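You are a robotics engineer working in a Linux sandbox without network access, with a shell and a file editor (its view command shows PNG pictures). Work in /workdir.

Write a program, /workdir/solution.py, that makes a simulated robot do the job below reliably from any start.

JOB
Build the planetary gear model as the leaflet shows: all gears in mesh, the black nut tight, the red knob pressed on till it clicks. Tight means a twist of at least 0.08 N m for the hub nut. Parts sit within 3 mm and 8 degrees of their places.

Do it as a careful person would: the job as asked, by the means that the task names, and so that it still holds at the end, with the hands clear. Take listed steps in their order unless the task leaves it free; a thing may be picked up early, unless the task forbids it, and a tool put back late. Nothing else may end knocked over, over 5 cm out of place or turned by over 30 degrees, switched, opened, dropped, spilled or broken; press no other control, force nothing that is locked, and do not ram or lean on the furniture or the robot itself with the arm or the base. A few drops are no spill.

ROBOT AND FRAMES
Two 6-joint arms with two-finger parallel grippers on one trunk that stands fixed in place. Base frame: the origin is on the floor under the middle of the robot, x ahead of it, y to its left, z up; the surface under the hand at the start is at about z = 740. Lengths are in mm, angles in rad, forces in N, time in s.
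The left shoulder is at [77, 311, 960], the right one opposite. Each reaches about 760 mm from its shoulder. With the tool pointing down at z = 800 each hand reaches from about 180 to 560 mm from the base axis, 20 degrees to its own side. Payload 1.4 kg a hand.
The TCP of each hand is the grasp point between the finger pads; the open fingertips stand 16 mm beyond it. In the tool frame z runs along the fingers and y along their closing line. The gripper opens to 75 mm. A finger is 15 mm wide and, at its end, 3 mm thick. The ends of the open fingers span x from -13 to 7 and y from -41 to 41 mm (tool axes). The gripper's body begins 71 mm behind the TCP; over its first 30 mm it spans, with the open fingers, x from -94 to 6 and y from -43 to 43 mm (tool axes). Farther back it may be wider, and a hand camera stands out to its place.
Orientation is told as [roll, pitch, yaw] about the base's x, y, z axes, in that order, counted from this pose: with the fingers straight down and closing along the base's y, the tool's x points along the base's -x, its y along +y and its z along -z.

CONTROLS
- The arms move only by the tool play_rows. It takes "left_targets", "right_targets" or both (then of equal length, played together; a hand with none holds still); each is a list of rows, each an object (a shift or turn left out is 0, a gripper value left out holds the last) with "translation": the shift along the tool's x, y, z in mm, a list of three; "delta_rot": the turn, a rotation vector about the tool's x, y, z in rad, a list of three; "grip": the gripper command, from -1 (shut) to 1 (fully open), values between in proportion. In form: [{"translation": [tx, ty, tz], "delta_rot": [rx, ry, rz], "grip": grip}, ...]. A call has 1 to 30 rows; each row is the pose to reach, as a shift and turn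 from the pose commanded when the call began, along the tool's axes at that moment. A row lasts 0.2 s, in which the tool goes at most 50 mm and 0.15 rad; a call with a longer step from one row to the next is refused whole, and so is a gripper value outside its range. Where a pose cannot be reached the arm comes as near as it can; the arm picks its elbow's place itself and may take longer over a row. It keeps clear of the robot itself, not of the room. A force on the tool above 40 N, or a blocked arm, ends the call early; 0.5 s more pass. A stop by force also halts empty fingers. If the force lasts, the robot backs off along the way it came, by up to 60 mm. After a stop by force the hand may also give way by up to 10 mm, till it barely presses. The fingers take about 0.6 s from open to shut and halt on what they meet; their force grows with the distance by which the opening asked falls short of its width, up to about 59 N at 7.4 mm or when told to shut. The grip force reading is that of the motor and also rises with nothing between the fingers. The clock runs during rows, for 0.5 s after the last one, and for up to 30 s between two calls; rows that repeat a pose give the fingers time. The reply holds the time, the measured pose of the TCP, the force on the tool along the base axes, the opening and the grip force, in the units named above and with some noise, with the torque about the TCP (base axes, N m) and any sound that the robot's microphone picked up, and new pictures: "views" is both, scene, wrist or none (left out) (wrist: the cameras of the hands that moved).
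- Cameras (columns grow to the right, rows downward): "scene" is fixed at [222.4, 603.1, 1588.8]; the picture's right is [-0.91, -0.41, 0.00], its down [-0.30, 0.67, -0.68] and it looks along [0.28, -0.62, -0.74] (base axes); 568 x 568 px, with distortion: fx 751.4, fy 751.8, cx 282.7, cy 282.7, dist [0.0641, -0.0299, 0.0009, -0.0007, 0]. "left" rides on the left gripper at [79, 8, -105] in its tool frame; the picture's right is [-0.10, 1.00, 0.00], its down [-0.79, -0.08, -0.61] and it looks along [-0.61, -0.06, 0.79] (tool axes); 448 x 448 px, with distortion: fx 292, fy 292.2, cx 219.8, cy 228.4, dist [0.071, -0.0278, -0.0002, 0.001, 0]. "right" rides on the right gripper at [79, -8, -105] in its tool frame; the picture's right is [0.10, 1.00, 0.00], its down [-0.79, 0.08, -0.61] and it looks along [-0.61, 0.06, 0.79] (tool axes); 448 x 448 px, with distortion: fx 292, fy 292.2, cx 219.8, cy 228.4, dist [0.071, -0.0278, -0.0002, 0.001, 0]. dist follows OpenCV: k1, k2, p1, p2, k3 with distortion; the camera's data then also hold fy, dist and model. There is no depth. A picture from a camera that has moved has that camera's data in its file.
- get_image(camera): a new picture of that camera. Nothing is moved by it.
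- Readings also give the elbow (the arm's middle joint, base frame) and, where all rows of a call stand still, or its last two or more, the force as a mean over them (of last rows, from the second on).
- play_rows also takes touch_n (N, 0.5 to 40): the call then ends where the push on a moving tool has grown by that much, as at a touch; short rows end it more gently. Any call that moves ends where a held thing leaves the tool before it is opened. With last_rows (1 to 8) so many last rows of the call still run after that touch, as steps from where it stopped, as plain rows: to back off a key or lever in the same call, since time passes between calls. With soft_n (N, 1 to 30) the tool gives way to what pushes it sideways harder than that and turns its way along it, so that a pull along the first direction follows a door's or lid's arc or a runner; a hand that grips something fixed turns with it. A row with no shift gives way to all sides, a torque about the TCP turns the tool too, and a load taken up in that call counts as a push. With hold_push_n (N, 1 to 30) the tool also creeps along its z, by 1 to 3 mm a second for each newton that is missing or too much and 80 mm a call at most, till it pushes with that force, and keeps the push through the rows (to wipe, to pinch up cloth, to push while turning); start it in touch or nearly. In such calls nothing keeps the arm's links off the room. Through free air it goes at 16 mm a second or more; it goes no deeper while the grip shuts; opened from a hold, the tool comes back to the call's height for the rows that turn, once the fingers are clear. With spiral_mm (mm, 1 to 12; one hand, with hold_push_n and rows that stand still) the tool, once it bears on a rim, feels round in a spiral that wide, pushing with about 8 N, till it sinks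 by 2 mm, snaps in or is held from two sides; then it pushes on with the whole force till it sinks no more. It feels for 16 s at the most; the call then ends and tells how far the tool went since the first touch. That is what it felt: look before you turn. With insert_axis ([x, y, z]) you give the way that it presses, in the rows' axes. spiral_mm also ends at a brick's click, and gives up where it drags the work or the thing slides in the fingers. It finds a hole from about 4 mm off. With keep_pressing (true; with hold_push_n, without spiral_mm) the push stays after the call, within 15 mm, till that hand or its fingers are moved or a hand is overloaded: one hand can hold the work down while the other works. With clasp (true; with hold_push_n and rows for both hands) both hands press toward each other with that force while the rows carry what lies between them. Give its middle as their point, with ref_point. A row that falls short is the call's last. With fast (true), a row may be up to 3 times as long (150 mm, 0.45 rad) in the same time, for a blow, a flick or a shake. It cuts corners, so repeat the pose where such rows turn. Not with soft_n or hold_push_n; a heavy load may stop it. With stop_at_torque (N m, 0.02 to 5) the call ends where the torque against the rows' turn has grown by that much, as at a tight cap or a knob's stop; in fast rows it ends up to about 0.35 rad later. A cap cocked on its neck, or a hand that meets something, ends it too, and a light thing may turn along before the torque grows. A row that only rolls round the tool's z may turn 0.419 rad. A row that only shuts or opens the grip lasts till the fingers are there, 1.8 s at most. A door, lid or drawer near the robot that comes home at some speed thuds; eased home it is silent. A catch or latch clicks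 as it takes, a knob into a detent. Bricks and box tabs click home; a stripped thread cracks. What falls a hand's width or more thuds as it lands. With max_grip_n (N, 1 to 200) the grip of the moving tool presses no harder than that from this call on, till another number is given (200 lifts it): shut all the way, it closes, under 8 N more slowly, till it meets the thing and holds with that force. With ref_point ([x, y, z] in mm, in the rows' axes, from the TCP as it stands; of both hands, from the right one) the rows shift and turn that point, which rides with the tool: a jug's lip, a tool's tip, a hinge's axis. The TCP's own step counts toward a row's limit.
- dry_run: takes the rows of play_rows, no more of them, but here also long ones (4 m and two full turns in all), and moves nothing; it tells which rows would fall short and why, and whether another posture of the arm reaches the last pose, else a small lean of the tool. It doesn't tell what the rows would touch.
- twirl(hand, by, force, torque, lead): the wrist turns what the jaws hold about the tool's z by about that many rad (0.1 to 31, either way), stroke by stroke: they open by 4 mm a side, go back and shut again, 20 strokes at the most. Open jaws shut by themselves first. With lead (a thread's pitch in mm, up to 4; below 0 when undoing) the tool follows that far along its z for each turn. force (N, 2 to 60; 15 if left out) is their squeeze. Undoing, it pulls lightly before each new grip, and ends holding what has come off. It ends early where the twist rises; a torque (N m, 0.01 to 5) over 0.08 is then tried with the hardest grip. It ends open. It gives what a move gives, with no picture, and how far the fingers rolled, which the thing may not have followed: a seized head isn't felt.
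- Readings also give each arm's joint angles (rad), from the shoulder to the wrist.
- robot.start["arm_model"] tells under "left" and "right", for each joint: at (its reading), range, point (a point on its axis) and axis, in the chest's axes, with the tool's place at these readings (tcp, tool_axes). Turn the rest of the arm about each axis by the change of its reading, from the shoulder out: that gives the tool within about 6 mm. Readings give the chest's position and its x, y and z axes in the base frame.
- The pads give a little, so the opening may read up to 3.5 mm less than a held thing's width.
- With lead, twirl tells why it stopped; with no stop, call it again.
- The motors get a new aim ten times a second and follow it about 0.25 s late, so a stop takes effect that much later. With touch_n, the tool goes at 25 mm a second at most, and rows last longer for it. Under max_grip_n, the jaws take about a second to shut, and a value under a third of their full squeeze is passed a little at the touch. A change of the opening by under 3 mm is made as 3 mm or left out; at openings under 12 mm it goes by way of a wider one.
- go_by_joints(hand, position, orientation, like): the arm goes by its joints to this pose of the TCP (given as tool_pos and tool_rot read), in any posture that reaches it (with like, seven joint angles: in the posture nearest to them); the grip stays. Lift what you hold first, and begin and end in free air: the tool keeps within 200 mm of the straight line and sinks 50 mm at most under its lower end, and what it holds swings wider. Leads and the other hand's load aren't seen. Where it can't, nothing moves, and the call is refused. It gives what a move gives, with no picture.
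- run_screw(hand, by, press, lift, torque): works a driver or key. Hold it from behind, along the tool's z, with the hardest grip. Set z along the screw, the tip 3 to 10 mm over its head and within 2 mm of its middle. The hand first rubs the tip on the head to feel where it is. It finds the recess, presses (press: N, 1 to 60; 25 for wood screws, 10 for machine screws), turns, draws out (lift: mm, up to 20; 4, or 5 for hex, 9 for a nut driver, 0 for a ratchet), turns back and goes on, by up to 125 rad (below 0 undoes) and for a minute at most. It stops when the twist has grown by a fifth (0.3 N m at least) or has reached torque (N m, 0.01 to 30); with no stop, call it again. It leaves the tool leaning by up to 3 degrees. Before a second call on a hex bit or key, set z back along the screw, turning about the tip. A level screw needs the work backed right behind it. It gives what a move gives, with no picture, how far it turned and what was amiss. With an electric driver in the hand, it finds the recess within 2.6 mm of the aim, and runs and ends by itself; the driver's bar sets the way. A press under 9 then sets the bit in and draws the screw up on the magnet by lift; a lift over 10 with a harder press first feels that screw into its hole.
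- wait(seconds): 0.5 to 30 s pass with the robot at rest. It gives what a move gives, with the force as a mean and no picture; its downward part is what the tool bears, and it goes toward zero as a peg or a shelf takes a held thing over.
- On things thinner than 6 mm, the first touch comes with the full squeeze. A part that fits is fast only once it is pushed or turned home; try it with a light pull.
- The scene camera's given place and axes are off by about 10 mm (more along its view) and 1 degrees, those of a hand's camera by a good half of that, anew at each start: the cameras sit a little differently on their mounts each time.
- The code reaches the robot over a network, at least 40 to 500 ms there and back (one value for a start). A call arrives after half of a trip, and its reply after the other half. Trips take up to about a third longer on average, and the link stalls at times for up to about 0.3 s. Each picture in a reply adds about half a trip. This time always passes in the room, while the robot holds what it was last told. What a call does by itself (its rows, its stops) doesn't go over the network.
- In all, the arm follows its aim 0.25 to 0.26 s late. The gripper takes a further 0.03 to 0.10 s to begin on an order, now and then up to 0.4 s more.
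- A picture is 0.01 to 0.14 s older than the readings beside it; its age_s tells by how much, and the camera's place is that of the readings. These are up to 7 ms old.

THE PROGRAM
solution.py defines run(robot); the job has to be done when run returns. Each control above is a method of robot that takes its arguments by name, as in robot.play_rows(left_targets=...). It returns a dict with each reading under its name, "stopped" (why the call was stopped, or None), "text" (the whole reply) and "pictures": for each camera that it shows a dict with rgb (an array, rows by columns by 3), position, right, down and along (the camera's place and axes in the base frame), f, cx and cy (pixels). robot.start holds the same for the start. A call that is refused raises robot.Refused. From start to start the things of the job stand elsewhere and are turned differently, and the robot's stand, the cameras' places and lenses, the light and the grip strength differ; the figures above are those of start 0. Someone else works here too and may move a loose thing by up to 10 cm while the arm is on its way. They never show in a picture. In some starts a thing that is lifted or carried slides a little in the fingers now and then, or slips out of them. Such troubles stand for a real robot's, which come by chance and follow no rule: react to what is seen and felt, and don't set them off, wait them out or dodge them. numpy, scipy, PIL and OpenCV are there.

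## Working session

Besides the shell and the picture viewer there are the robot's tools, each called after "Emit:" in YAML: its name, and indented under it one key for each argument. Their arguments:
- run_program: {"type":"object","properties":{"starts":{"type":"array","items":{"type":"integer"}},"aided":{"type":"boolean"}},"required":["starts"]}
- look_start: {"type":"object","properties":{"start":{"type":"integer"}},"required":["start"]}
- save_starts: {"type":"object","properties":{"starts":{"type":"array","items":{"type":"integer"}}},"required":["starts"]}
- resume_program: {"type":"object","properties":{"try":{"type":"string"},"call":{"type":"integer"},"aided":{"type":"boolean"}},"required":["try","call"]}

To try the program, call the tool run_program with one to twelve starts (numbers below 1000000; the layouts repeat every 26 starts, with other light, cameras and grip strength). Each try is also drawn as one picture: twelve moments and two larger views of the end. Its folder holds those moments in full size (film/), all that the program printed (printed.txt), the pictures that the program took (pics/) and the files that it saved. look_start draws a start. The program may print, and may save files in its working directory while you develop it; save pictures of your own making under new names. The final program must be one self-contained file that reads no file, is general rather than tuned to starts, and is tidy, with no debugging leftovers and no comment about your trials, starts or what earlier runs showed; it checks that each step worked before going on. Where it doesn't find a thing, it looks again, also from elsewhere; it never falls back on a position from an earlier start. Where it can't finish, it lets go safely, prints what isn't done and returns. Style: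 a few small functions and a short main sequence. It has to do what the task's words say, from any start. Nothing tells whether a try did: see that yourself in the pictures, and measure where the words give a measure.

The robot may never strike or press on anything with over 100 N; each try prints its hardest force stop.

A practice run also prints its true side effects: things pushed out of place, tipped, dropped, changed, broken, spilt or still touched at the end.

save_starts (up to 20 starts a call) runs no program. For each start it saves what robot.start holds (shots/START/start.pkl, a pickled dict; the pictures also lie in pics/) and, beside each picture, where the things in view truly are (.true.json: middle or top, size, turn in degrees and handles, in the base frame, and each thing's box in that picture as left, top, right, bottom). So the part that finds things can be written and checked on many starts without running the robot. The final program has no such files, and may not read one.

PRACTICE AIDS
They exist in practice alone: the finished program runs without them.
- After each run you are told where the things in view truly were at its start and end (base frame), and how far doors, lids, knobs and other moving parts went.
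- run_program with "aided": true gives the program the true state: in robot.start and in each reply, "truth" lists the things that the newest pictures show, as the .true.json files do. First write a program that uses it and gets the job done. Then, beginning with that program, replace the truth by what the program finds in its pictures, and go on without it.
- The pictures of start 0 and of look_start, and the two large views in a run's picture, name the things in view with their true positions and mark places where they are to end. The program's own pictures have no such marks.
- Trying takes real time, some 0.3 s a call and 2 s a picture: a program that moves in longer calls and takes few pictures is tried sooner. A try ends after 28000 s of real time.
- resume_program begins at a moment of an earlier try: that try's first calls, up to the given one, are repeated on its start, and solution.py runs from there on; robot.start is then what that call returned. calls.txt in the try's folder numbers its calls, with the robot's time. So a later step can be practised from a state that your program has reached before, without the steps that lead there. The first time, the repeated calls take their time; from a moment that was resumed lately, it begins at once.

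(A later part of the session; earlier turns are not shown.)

Emit:
run_program:
  starts: [5,8,10,13,17,22]
  aided: true

```text
start 5: the program ran to its end; ended at 1301 s after 593 calls; force stops 0; side effects: none; picture: runs/022_start5/film.png
truly, at the start (base frame, mm): gear base middle [388.0, -272.0, 772.0], turned 85.0 degrees; ball bearing middle [460.0, 162.0, 755.0], turned -90.0 degrees; planet gear middle [366.0, 120.0, 748.0], turned -129.0 degrees; ball bearing middle [460.0, 110.0, 755.0], turned -90.0 degrees; planet gear middle [411.0, 230.0, 748.0], turned -111.0 degrees; ball bearing middle [460.0, 58.0, 755.0], turned -90.0 degrees; planet gear middle [390.0, -134.0, 748.0], turned -164.0 degrees; sun gear middle [284.0, 87.0, 758.0], turned 94.0 degrees; ring gear middle [708.0, -388.0, 747.0], turned 29.0 degrees; three-armed keeper middle [612.0, 133.0, 744.0], turned 105.0 degrees; crank arm middle [535.0, -126.0, 750.0], turned 179.0 degrees; hub nut middle [440.0, -386.0, 747.0], turned -98.0 degrees; crank knob middle [555.0, -172.0, 749.0], turned -110.0 degrees
truly, at the end (base frame, mm): gear base middle [388.0, -272.0, 772.0], turned 85.0 degrees; planet gear middle [403.0, -304.0, 763.0], turned -130.0 degrees; planet gear middle [408.0, -242.0, 763.0], turned -160.0 degrees; planet gear middle [352.0, -269.0, 763.0], turned 172.0 degrees; sun gear middle [388.0, -272.0, 772.0], turned 32.0 degrees; ring gear middle [388.0, -272.0, 761.0], turned 25.0 degrees; three-armed keeper middle [519.0, 19.0, 744.0], turned 47.0 degrees; crank arm middle [535.0, -126.0, 750.0], turned 179.0 degrees; hub nut middle [440.0, -386.0, 747.0], turned -98.0 degrees; crank knob middle [555.0, -172.0, 749.0], turned -110.0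 degrees
 [-1.6  3.5  0.9] TRUE-me [ 8.8 -5.6 -0.9] foot [740.0, 760.0] tilt 0 yaw 179.0
1208 c558    notice keeper ['0.67'] ['0.64']
1208 c558    noticed 137 keeper [525.3  29.2 745. ] [15.4 20.  -0.9] TRUE-me [-0.3  0.8 -1. ] foot [740.0, 749.0] tilt 0 yaw 60.0
1208 c558  plan keeper left [310. -60. 740.] cost 1.79 tilt 0.27 rolls [0.0, -0.1]
1223 c564    notice crank ['0.45'] ['0.67']
1223 c564    noticed 138 crank [ 518.1 -116.   744.1] [-8.   4.4 -6.7] TRUE-me [ 16.9 -10.    5.9] foot [740.0, 760.0] tilt 0 yaw 179.0
1223 c564    notice keeper ['0.40'] ['0.61']
1223 c564    noticed 138 keeper [518.2  29.9 738.3] [-7.1  0.7 -6.7] TRUE-me [6.8 0.1 5.7] foot [740.0, 749.0] tilt 0 yaw 60.0
1227 c565     land [-9.5 -9.5  7.8] [-0.7 -0.2 -0.9] [ 23.   38.5 -42.9  13.3   6.9  -9.9] [ 1.2  0.5 -2.1 -1.5 -0.4  2.6]
1230 c566     land [-7.7 -9.7  9. ] [-0.8 -0.5 -0.8] [ 22.3  38.8 -38.3  13.4   5.2  -9.3] [ 1.2  0.5 -2.1 -1.5 -0.4  2.6]
1234 c567     land [-5.7 -9.8  9.7] [-0.9 -0.9 -0.7] [ 21.2  39.4 -37.   18.5   3.3  -9.2] [ 1.2  0.5 -2.1 -1.5 -0.4  2.6]
1237 c568     sink [ -7.7  -8.8 -10. ] [ 0.  -0.7 -0.5]
1240 c569     sink [-8.5 -8.4 -9.9] [ 0.2 -0.5 -0.7]
1243 c570     sink [ -9.   -8.2 -10.1] [-0.1 -0.2 -0.7]
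1245 c571     shut 0.0 19
1247 c572     robot: ["left hand out of reach, approached as far as the arm can: row 1 (row 1: the arm can't take that pose from this posture; short by 0.0 mm and 0.052 rad)"]
1247 c572  MISHAP Mishap('the fingers missed the keeper') 
1250 c574  checkpoint the keeper put on
1254 c577    notice keeper ['0.70'] ['0.64']
1254 c577    noticed 139 keeper [532.9  29.9 742.1] [14.7  0.1  3.8] TRUE-me [0.1 1.1 1.9] foot [740.0, 749.0] tilt 0 yaw 61.0
1254 c577  drag keeper right cost 1.42 tilt 0.60
1265 c581    notice crank [] []
1265 c581    notice keeper ['0.71'] ['0.58']
1265 c581    noticed 140 keeper [530.2  28.5 746. ] [-2.7 -1.4  3.8] TRUE-me [ 2.8  2.5 -2. ] foot [740.0, 749.0] tilt 0 yaw 61.0
1265 c581  drag keeper right cost 1.42 tilt 0.60
1275 c585    notice keeper ['0.61'] ['0.53']
1275 c585    noticed 141 keeper [531.3  27.  746. ] [ 1.1 -1.5  0.1] TRUE-me [ 1.7  4.  -2. ] foot [740.0, 749.0] tilt 0 yaw 61.0
1275 c585  drag keeper right cost 1.42 tilt 0.60
1287 c589     drag from [ 2.2  0.6  3.2  0.  -0.   0. ]
1292 c590     drag to [-4.5 -0.4 -8.7 -0.   0.  -0. ]
Stopped: the fingers missed the keeper. Not done: the keeper put on, the crank put on, the nut put on, the nut tightened, the knob put on
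1300 c593  checkpoint end

start 8: the program ran to its end; ended at 897 s after 446 calls; force stops 0; side effects: none; picture: runs/022_start8/film.png
truly, at the start (base frame, mm): gear base middle [529.0, -158.0, 772.0], turned -18.0 degrees; ball bearing middle [460.0, 112.0, 755.0], turned -90.0 degrees; planet gear middle [386.0, 59.0, 748.0], turned 172.0 degrees; ball bearing middle [460.0, 60.0, 755.0], turned -90.0 degrees; planet gear middle [502.0, 239.0, 748.0], turned 125.0 degrees; ball bearing middle [460.0, 8.0, 755.0], turned -90.0 degrees; planet gear middle [685.0, -23.0, 748.0], turned 74.0 degrees; sun gear middle [365.0, -68.0, 758.0], turned 110.0 degrees; ring gear middle [587.0, -361.0, 747.0], turned -1.0 degrees; three-armed keeper middle [560.0, 109.0, 744.0], turned 75.0 degrees; crank arm middle [377.0, -229.0, 750.0], turned -40.0 degrees; hub nut middle [451.0, -290.0, 747.0], turned -155.0 degrees; crank knob middle [417.0, -438.0, 749.0], turned 122.0 degrees
truly, at the end (base frame, mm): gear base middle [344.0, 231.0, 772.0], turned 30.0 degrees; planet gear middle [325.0, 200.0, 763.0], turned 134.0 degrees; planet gear middle [326.0, 262.0, 763.0], turned 90.0 degrees; ball bearing middle [380.0, 231.0, 759.0], turned -148.0 degrees; planet gear middle [692.0, -20.0, 748.0], turned 72.0 degrees; sun gear middle [365.0, -68.0, 758.0], turned 110.0 degrees; ring gear middle [587.0, -361.0, 747.0], turned -1.0 degrees; three-armed keeper middle [560.0, 109.0, 744.0], turned 75.0 degrees; crank arm middle [377.0, -229.0, 750.0], turned -40.0 degrees; hub nut middle [451.0, -290.0, 747.0], turned -155.0 degrees; crank knob middle [417.0, -438.0, 749.0], turned 122.0 degrees
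3.8  -1.6 745.4] [62.7 25.6  0.5] TRUE-me [  5.2 -18.4   2.6] foot [740.0, 755.0] tilt 0 yaw 73.0
 779 c395  drag planet right cost 1.83 tilt 0.80
 785 c398    notice planet ['0.80'] ['0.52']
 785 c398    noticed 115 planet [684.8  -0.4 744.6] [ 1.   1.2 -0.7] TRUE-me [  4.2 -19.6   3.4] foot [740.0, 755.0] tilt 0 yaw 73.0
 785 c398  drag planet right cost 1.83 tilt 0.80
 788 c401    notice planet ['0.78'] ['0.52']
 788 c401    noticed 116 planet [684.    1.5 745. ] [-0.8  1.9  0.4] TRUE-me [  5.  -21.5   3. ] foot [740.0, 755.0] tilt 0 yaw 73.0
 788 c401  drag planet left cost 1.83 tilt 0.80
 807 c407     drag from [-2.1 -1.3  0.9  0.   0.  -0. ]
 812 c408     drag to [ -4.5   4.4 -13.2   0.    0.    0. ]
 814 c409  checkpoint the planet put on
 814 c409  plan planet left [310.  60. 740.] cost 3.43 tilt 0.59 rolls [0.2, -0.6]
 821 c413    notice planet ['0.62'] ['0.61']
 821 c413    noticed 117 planet [695.7   3.9 749.7] [ 70.3 -27.9   4.7] TRUE-me [ -5.7 -23.9  -1.7] foot [740.0, 755.0] tilt 0 yaw 73.0
 821 c413  drag planet left cost 1.95 tilt 0.80
 828 c417    notice planet ['0.80'] ['0.60']
 828 c417    noticed 118 planet [687.1  -1.7 748. ] [-8.6 -5.6 -1.7] TRUE-me [  2.9 -18.3   0. ] foot [740.0, 755.0] tilt 0 yaw 73.0
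 828 c417  drag planet right cost 1.83 tilt 0.80
 841 c422    notice planet ['0.77'] ['0.50']
 841 c422    noticed 119 planet [686.2  -0.3 744.3] [-0.9  1.4 -3.7] TRUE-me [  3.8 -19.7   3.7] foot [740.0, 755.0] tilt 0 yaw 73.0
 841 c422  drag planet right cost 1.83 tilt 0.80
 846 c425     drag from [ 0.8 -3.1  3.  -0.   0.  -0. ]
 851 c426     drag to [ -8.4  -1.  -16.3  -0.    0.    0. ]
 853 c427  checkpoint the planet put on
 853 c427  drag planet right cost 1.43 tilt 0.60
 857 c431    notice planet ['0.74'] ['0.51']
 857 c431    noticed 120 planet [685.4  -0.8 744.6] [61.7 26.4  0.3] TRUE-me [  5.6 -19.2   3.4] foot [740.0, 755.0] tilt 0 yaw 73.0
 857 c431  drag planet right cost 1.83 tilt 0.80
 863 c436    notice planet ['0.78'] ['0.51']
 863 c436    noticed 121 planet [686.2   0.8 744.5] [ 0.7  1.5 -0.1] TRUE-me [  4.8 -20.8   3.5] foot [740.0, 755.0] tilt 0 yaw 73.0
 863 c436  drag planet left cost 1.83 tilt 0.80
 882 c442     drag from [-1.7 -0.7  3.   0.   0.  -0. ]
 887 c443     drag to [ -4.4   4.2 -12.6   0.    0.    0. ]
Stopped: no attempt worked. Not done: the planet put on, the sun put on, the ring put on, the keeper put on, the crank put on, the nut put on, the nut tightened, the knob put on
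 897 c446  checkpoint end

start 10: the program ran to its end; ended at 754 s after 398 calls; force stops 0; side effects: none; picture: runs/022_start10/film.png
truly, at the start (base frame, mm): gear base middle [386.0, -43.0, 772.0], turned 106.0 degrees; ball bearing middle [460.0, 212.0, 755.0], turned -90.0 degrees; planet gear middle [511.0, 231.0, 748.0], turned 78.0 degrees; ball bearing middle [460.0, 160.0, 755.0], turned -90.0 degrees; planet gear middle [538.0, -58.0, 748.0], turned -12.0 degrees; ball bearing middle [458.0, 122.0, 752.0], turned -88.0 degrees; planet gear middle [752.0, 192.0, 748.0], turned -100.0 degrees; sun gear middle [370.0, 165.0, 758.0], turned -7.0 degrees; ring gear middle [612.0, -309.0, 747.0], turned 3.0 degrees; three-armed keeper middle [611.0, 179.0, 744.0], turned 90.0 degrees; crank arm middle [508.0, -217.0, 750.0], turned -100.0 degrees; hub nut middle [575.0, -209.0, 747.0], turned 107.0 degrees; crank knob middle [399.0, -290.0, 749.0], turned -49.0 degrees
truly, at the end (base frame, mm): gear base middle [386.0, -43.0, 772.0], turned 106.0 degrees; ball bearing middle [394.0, -8.0, 759.0], turned -103.0 degrees; planet gear middle [411.0, -68.0, 763.0], turned 47.0 degrees; planet gear middle [351.0, -53.0, 763.0], turned 91.0 degrees; planet gear middle [750.0, 195.0, 748.0], turned -99.0 degrees; sun gear middle [370.0, 165.0, 758.0], turned -7.0 degrees; ring gear middle [612.0, -309.0, 747.0], turned 3.0 degrees; three-armed keeper middle [611.0, 179.0, 744.0], turned 91.0 degrees; crank arm middle [508.0, -217.0, 750.0], turned -100.0 degrees; hub nut middle [575.0, -209.0, 747.0], turned 107.0 degrees; crank knob middle [399.0, -290.0, 749.0], turned -49.0 degrees
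4  1.8] foot [740.0, 755.0] tilt 0 yaw -99.0
 677 c358  drag planet left cost 2.03 tilt 0.90
 679 c361    notice planet ['0.80'] ['0.55']
 679 c361    noticed 103 planet [754.5 159.9 745.5] [-0.7 -0.7 -0.6] TRUE-me [-3.5 35.1  2.5] foot [740.0, 755.0] tilt 0 yaw -99.0
 679 c361  drag planet left cost 2.03 tilt 0.90
 685 c364     drag from [ 0.7 -1.9  3.5 -0.  -0.  -0. ]
 689 c365     drag to [ -6.5   4.  -16.2   0.    0.    0. ]
 691 c366  checkpoint the planet put on
 691 c366  plan planet left [ 410. -220.  740.] cost 3.65 tilt 0.72 rolls [-0.0, 0.2]
 698 c370    notice planet ['0.71', '0.22'] ['0.58', '0.58']
 698 c370    noticed 104 planet [755.3 160.2 746.4] [ 66.1 -15.5   0.8] TRUE-me [-3.3 34.8  1.6] foot [740.0, 755.0] tilt 0 yaw -99.0
 698 c370  drag planet left cost 2.03 tilt 0.90
 705 c373    notice planet ['0.82'] ['0.56']
 705 c373    noticed 105 planet [755.2 161.3 746. ] [-0.1  1.  -0.4] TRUE-me [-3.2 33.7  2. ] foot [740.0, 755.0] tilt 0 yaw -99.0
 705 c373  drag planet left cost 2.03 tilt 0.90
 707 c376    notice planet ['0.81'] ['0.55']
 707 c376    noticed 106 planet [754.7 159.7 745.7] [-0.5 -1.5 -0.3] TRUE-me [-2.7 35.3  2.3] foot [740.0, 755.0] tilt 0 yaw -99.0
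 707 c376  drag planet left cost 2.03 tilt 0.90
 712 c379     drag from [-0.4 -1.4  1.8 -0.   0.  -0. ]
 717 c380     drag to [ -6.1   4.1 -16.4   0.    0.    0. ]
 719 c381  checkpoint the planet put on
 719 c381  plan planet left [ 410. -220.  740.] cost 3.65 tilt 0.72 rolls [-0.0, 0.2]
 726 c385    notice planet ['0.71', '0.22'] ['0.58', '0.56']
 726 c385    noticed 107 planet [754.9 160.5 745.7] [ 65.1 -15.2   0. ] TRUE-me [-3.9 34.5  2.3] foot [740.0, 755.0] tilt 0 yaw -99.0
 726 c385  drag planet left cost 2.03 tilt 0.90
 732 c388    notice planet ['0.81'] ['0.54']
 732 c388    noticed 108 planet [755.1 161.5 746. ] [0.2 0.9 0.3] TRUE-me [-4.1 33.5  2. ] foot [740.0, 755.0] tilt 0 yaw -99.0
 732 c388  drag planet left cost 2.03 tilt 0.90
 734 c391    notice planet ['0.81'] ['0.55']
 734 c391    noticed 109 planet [754.8 159.9 745.8] [-0.3 -1.6 -0.2] TRUE-me [-3.8 35.1  2.2] foot [740.0, 755.0] tilt 0 yaw -99.0
 734 c391  drag planet left cost 2.03 tilt 0.90
 740 c394     drag from [ 0.2 -1.5  2.  -0.   0.  -0. ]
 745 c395     drag to [ -6.4   4.2 -16.6   0.    0.    0. ]
Stopped: no attempt worked. Not done: the planet put on, the sun put on, the ring put on, the keeper put on, the crank put on, the nut put on, the nut tightened, the knob put on
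 754 c398  checkpoint end

start 13: the program ran to its end; ended at 1279 s after 615 calls; force stops 1, the hardest at 40 N; side effects: none; picture: runs/022_start13/film.png
truly, at the start (base frame, mm): gear base middle [527.0, -44.0, 772.0], turned -77.0 degrees; ball bearing middle [461.0, 198.0, 752.0], turned -91.0 degrees; planet gear middle [321.0, -42.0, 748.0], turned 35.0 degrees; ball bearing middle [460.0, 160.0, 755.0], turned -90.0 degrees; planet gear middle [650.0, 125.0, 748.0], turned -104.0 degrees; ball bearing middle [460.0, 108.0, 755.0], turned -90.0 degrees; planet gear middle [451.0, 290.0, 748.0], turned -165.0 degrees; sun gear middle [658.0, 310.0, 758.0], turned -56.0 degrees; ring gear middle [432.0, -333.0, 747.0], turned -161.0 degrees; three-armed keeper middle [544.0, 190.0, 744.0], turned 87.0 degrees; crank arm middle [674.0, -38.0, 750.0], turned 117.0 degrees; hub nut middle [492.0, -205.0, 747.0], turned 99.0 degrees; crank knob middle [385.0, -83.0, 749.0], turned -11.0 degrees
truly, at the end (base frame, mm): gear base middle [370.0, 440.0, 772.0], turned -29.0 degrees; planet gear middle [388.0, 409.0, 763.0], turned 62.0 degrees; planet gear middle [333.0, 439.0, 763.0], turned -116.0 degrees; planet gear middle [387.0, 472.0, 765.0], turned -174.0 degrees; sun gear middle [370.0, 440.0, 772.0], turned -29.0 degrees; ring gear middle [308.0, 41.0, 747.0], turned -97.0 degrees; three-armed keeper middle [544.0, 190.0, 744.0], turned 87.0 degrees; crank arm middle [674.0, -38.0, 750.0], turned 117.0 degrees
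bot: ['stops so far: 1, the hardest at 40 N']
1238 c597    notice ring ['0.71'] ['0.51']
1238 c597    noticed 146 ring [301.5  38.5 751.3] [4.3 1.3 1.5] TRUE-me [ 3.5  1.5 -4.3] foot [740.0, 755.0] tilt 0 yaw -97.0
1238 c597  plan ring left final cost 0.07 tilt 0.01 rolls [-0.1, -0.1]
1241 c598     robot: ['stops so far: 1, the hardest at 40 N']
1242 c599     robot: ['stops so far: 1, the hardest at 40 N']
1242 c600    notice ring ['0.68'] ['0.56']
1242 c600    noticed 147 ring [302.2  40.5 750.2] [ 0.7  2.  -1.1] TRUE-me [ 2.8 -0.5 -3.2] foot [740.0, 755.0] tilt 0 yaw -97.0
1242 c600  plan ring left final cost 0.07 tilt 0.02 rolls [-0.1, -0.1]
1244 c601     robot: ['stops so far: 1, the hardest at 40 N']
1246 c602     robot: ['stops so far: 1, the hardest at 40 N']
1246 c603    notice ring ['0.47'] ['0.57']
1246 c603    noticed 148 ring [301.5  40.9 749.8] [-0.7  0.5 -0.4] TRUE-me [ 3.5 -0.9 -2.8] foot [740.0, 755.0] tilt 0 yaw -97.0
1250 c604     robot: ['stops so far: 1, the hardest at 40 N']
1250 c604     land [-11.2  -5.3   2.9] [-0.4  0.6 -0.7] [ 23.9  21.5 -26.1   1.3  11.8 -12.5] [ 2.9 -3.4 -4.8 -1.9  1.6  4.3]
1253 c605     robot: ['stops so far: 1, the hardest at 40 N']
1253 c605     land [-9.5 -6.7  1.4] [-0.4  0.4 -0.8] [ 25.2  12.9 -17.    2.7  10.  -11.8] [ 2.9 -3.4 -4.8 -1.9  1.6  4.3]
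1256 c606     robot: ['stops so far: 1, the hardest at 40 N']
1256 c606     land [-10.6  -6.2   1.5] [-0.3  0.7 -0.8] [ 24.9  12.7 -17.2  -2.1  11.7 -11.6] [ 2.9 -3.4 -4.8 -1.9  1.6  4.3]
1260 c607     robot: ['stops so far: 1, the hardest at 40 N']
1260 c607     sink [ -8.2  -6.6 -11.1] [-0.7  0.1 -0.5]
1263 c608     robot: ['stops so far: 1, the hardest at 40 N']
1263 c608     sink [ -8.   -6.4 -11. ] [-0.4 -0.1 -0.7]
1266 c609     robot: ['stops so far: 1, the hardest at 40 N']
1266 c609     sink [ -9.5  -7.7 -11.1] [-0.8  0.4 -0.5]
1267 c610     robot: ['stops so far: 1, the hardest at 40 N']
1267 c610     shut 0.0 13.4
1269 c611     robot: ['stops so far: 1, the hardest at 40 N']
1269 c611  MISHAP Mishap('the fingers missed the ring') 
1270 c612     robot: ['stops so far: 1, the hardest at 40 N']
1273 c613     robot: ['stops so far: 1, the hardest at 40 N']
Stopped: the fingers missed the ring. Not done: the ring put on, the keeper put on, the crank put on, the nut put on, the nut tightened, the knob put on
1275 c614     robot: ['stops so far: 1, the hardest at 40 N']
1278 c615     robot: ['stops so far: 1, the hardest at 40 N']
1278 c615  checkpoint end

start 17: the program ran to its end; ended at 881 s after 463 calls; force stops 0; side effects: none; picture: runs/022_start17/film.png
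truly, at the start (base frame, mm): gear base middle [356.0, -206.0, 772.0], turned -2.0 degrees; ball bearing middle [460.0, 162.0, 755.0], turned -91.0 degrees; planet gear middle [761.0, 208.0, 748.0], turned -29.0 degrees; ball bearing middle [460.0, 110.0, 755.0], turned -90.0 degrees; planet gear middle [681.0, -45.0, 748.0], turned 145.0 degrees; ball bearing middle [460.0, 58.0, 755.0], turned -90.0 degrees; planet gear middle [391.0, 138.0, 748.0], turned 72.0 degrees; sun gear middle [534.0, 19.0, 758.0], turned -148.0 degrees; ring gear middle [559.0, -147.0, 747.0], turned 0.0 degrees; three-armed keeper middle [542.0, 150.0, 744.0], turned 86.0 degrees; crank arm middle [611.0, -403.0, 750.0], turned -115.0 degrees; hub nut middle [323.0, 48.0, 747.0], turned 57.0 degrees; crank knob middle [501.0, -314.0, 749.0], turned 101.0 degrees
truly, at the end (base frame, mm): gear base middle [356.0, -206.0, 772.0], turned -1.0 degrees; ball bearing middle [386.0, -225.0, 759.0], turned -178.0 degrees; planet gear middle [751.0, 212.0, 748.0], turned -28.0 degrees; planet gear middle [324.0, -224.0, 763.0], turned 164.0 degrees; planet gear middle [357.0, -171.0, 763.0], turned 43.0 degrees; sun gear middle [534.0, 19.0, 758.0], turned -148.0 degrees; ring gear middle [558.0, -148.0, 747.0], turned 0.0 degrees; three-armed keeper middle [542.0, 150.0, 744.0], turned 86.0 degrees; crank arm middle [611.0, -403.0, 750.0], turned -115.0 degrees; hub nut middle [323.0, 48.0, 747.0], turned 57.0 degrees; crank knob middle [501.0, -314.0, 749.0], turned 101.0 degrees
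 784 c415    notice planet ['0.69'] ['0.52']
 784 c415    noticed 105 planet [751.9 215.8 740.8] [ 0.1  1.6 -0.9] TRUE-me [-1.9 -3.8  7.2] foot [740.0, 755.0] tilt 0 yaw -28.0
 784 c415  drag planet left cost 4.86 tilt 0.80
 789 c418     drag from [ 0.4 -3.5  4.1 -0.  -0.  -0. ]
 794 c419     drag to [ -5.8   2.4 -14.8  -0.    0.    0. ]
 796 c420  checkpoint the planet put on
 796 c420  drag planet left cost 4.43 tilt 0.60
 799 c423    notice planet ['0.66'] ['0.55']
 799 c423    noticed 106 planet [751.7 216.4 742. ] [65.3 -9.   1.1] TRUE-me [-1.7 -4.4  6. ] foot [740.0, 755.0] tilt 0 yaw -28.0
 799 c423  drag planet left cost 4.85 tilt 0.80
 811 c429    notice planet ['0.68'] ['0.54']
 811 c429    noticed 107 planet [752.  214.7 739.8] [ 0.3 -1.7 -2.2] TRUE-me [-2.  -2.7  8.2] foot [740.0, 755.0] tilt 0 yaw -28.0
 811 c429  drag planet left cost 4.87 tilt 0.80
 823 c433     drag from [-0.8 -2.6  1.8  0.   0.  -0. ]
 828 c434     drag to [ -5.5   2.1 -14.    0.    0.    0. ]
 830 c435  checkpoint the planet put on
 830 c435  drag planet left cost 4.43 tilt 0.60
 833 c438    notice planet ['0.67'] ['0.54']
 833 c438    noticed 108 planet [751.2 216.8 742.2] [64.2 -7.3  2.4] TRUE-me [-1.2 -4.8  5.8] foot [740.0, 755.0] tilt 0 yaw -28.0
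 833 c438  drag planet left cost 4.83 tilt 0.80
 839 c443    notice planet ['0.70'] ['0.52']
 839 c443    noticed 109 planet [751.3 216.4 740.6] [ 0.1 -0.4 -1.5] TRUE-me [-1.3 -4.4  7.4] foot [740.0, 755.0] tilt 0 yaw -28.0
 839 c443  drag planet left cost 4.84 tilt 0.80
 845 c446     drag from [-0.4 -2.4  1.9 -0.   0.  -0. ]
 850 c447     drag to [ -6.    2.4 -14.6   0.    0.    0. ]
 851 c448  checkpoint the planet put on
 851 c448  drag planet left cost 4.43 tilt 0.60
 855 c451    notice planet ['0.67'] ['0.54']
 855 c451    noticed 110 planet [752.7 217.6 741.9] [67.  -8.5  1.3] TRUE-me [-1.7 -5.6  6.1] foot [740.0, 755.0] tilt 0 yaw -28.0
 855 c451  drag planet left cost 4.87 tilt 0.80
 861 c456    notice planet ['0.70'] ['0.52']
 861 c456    noticed 111 planet [752.5 216.4 741. ] [-0.2 -1.2 -0.9] TRUE-me [-1.5 -4.4  7. ] foot [740.0, 755.0] tilt 0 yaw -28.0
 861 c456  drag planet left cost 4.87 tilt 0.80
 866 c459     drag from [ 1.7 -2.9  4.2 -0.  -0.  -0. ]
 871 c460     drag to [ -5.6   2.5 -15.2  -0.    0.    0. ]
Stopped: no attempt worked. Not done: the planet put on, the sun put on, the ring put on, the keeper put on, the crank put on, the nut put on, the nut tightened, the knob put on
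 880 c463  checkpoint end

start 22: the program ran to its end; ended at 731 s after 375 calls; force stops 1, the hardest at 40 N; side effects: none; picture: runs/022_start22/film.png
truly, at the start (base frame, mm): gear base middle [401.0, 51.0, 772.0], turned 97.0 degrees; ball bearing middle [460.0, 262.0, 755.0], turned -90.0 degrees; planet gear middle [662.0, 160.0, 748.0], turned 63.0 degrees; ball bearing middle [460.0, 210.0, 755.0], turned -90.0 degrees; planet gear middle [600.0, 35.0, 748.0], turned -167.0 degrees; ball bearing middle [460.0, 158.0, 755.0], turned -90.0 degrees; planet gear middle [668.0, 21.0, 748.0], turned -107.0 degrees; sun gear middle [402.0, 224.0, 758.0], turned -128.0 degrees; ring gear middle [633.0, -110.0, 747.0], turned -164.0 degrees; three-armed keeper middle [605.0, 279.0, 744.0], turned 98.0 degrees; crank arm middle [541.0, 40.0, 750.0], turned 90.0 degrees; hub nut middle [555.0, -270.0, 747.0], turned -101.0 degrees; crank knob middle [514.0, -126.0, 749.0], turned -163.0 degrees
truly, at the end (base frame, mm): gear base middle [401.0, 51.0, 772.0], turned 97.0 degrees; planet gear middle [662.0, 160.0, 748.0], turned 63.0 degrees; planet gear middle [410.0, 369.0, 748.0], turned -164.0 degrees; planet gear middle [676.0, 31.0, 748.0], turned -106.0 degrees; sun gear middle [402.0, 224.0, 758.0], turned -128.0 degrees; ring gear middle [633.0, -110.0, 747.0], turned -164.0 degrees; three-armed keeper middle [605.0, 279.0, 744.0], turned 98.0 degrees; crank arm middle [541.0, 40.0, 750.0], turned 90.0 degrees; hub nut middle [555.0, -270.0, 747.0], turned -101.0 degrees; crank knob middle [514.0, -126.0, 749.0], turned -163.0 degrees
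 747.6] [-0.2  0.8 -0.4] TRUE-me [-2.5 -4.9  0.4] foot [740.0, 755.0] tilt 0 yaw -106.0
 692 c357  plan planet left [410. 360. 740.] cost 4.84 tilt 0.82 rolls [0.1, -1.1]
 694 c358     robot: ['stops so far: 1, the hardest at 40 N']
 696 c359     robot: ['stops so far: 1, the hardest at 40 N']
 696 c360    notice planet ['0.63'] ['0.55']
 696 c360    noticed 88 planet [677.5  33.1 747.6] [-1.  -2.8 -0. ] TRUE-me [-1.5 -2.1  0.4] foot [740.0, 755.0] tilt 0 yaw -106.0
 696 c360  plan planet left [410. 360. 740.] cost 4.87 tilt 0.82 rolls [0.1, -1.1]
 697 c361     robot: ['stops so far: 1, the hardest at 40 N']
 699 c362     robot: ['stops so far: 1, the hardest at 40 N']
 699 c363    notice planet ['0.81'] ['0.54']
 699 c363    noticed 89 planet [677.9  33.8 747.7] [0.4 0.7 0.1] TRUE-me [-1.9 -2.8  0.3] foot [740.0, 755.0] tilt 0 yaw -106.0
 702 c364     robot: ['stops so far: 1, the hardest at 40 N']
 702 c364     land [ -5.5   1.  -16.7] [-1.1  2.   0.3] [ -4.6 -17.8 -14.4   4.7  20.8 -24.8] [  3.2   4.5 -10.7   3.6   0.4   2.2]
 706 c365     robot: ['stops so far: 1, the hardest at 40 N']
 706 c365     land [ -5.8   0.8 -17.8] [-1.1  2.1  0.7] [ -3.1 -22.4  -8.    0.3  14.7 -30.8] [  3.2   4.5 -10.7   3.6   0.4   2.2]
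 709 c366     robot: ['stops so far: 1, the hardest at 40 N']
 709 c366     land [ -2.5  -0.2 -10.6] [-1.6  1.1  0.8] [ -3.9 -11.1 -14.   15.2  15.1 -30.9] [  3.2   4.5 -10.7   3.6   0.4   2.2]
 712 c367     robot: ['stops so far: 1, the hardest at 40 N']
 712 c367     sink [ -4.4   3.1 -17.5] [-1.3  1.6  0.8]
 715 c368     robot: ['stops so far: 1, the hardest at 40 N']
 715 c368     sink [ -4.5   3.5 -18.1] [-1.2  1.9  0.9]
 718 c369     robot: ['stops so far: 1, the hardest at 40 N']
 718 c369     sink [ -6.1   4.3 -22.1] [-1.   2.4  0.9]
 719 c370     robot: ['stops so far: 1, the hardest at 40 N']
 719 c370     shut 0.0 39.7
 721 c371     robot: ['stops so far: 1, the hardest at 40 N']
 721 c371  MISHAP Mishap('the fingers missed the planet') 
 722 c372     robot: ['stops so far: 1, the hardest at 40 N']
 724 c373     robot: ['stops so far: 1, the hardest at 40 N']
Stopped: the fingers missed the planet. Not done: the planet put on, the planet put on, the planet put on, the sun put on, the ring put on, the keeper put on, the crank put on, the nut put on, the nut tightened, the knob put on
 726 c374     robot: ['stops so far: 1, the hardest at 40 N']
 730 c375     robot: ['stops so far: 1, the hardest at 40 N']
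 730 c375  checkpoint end
```

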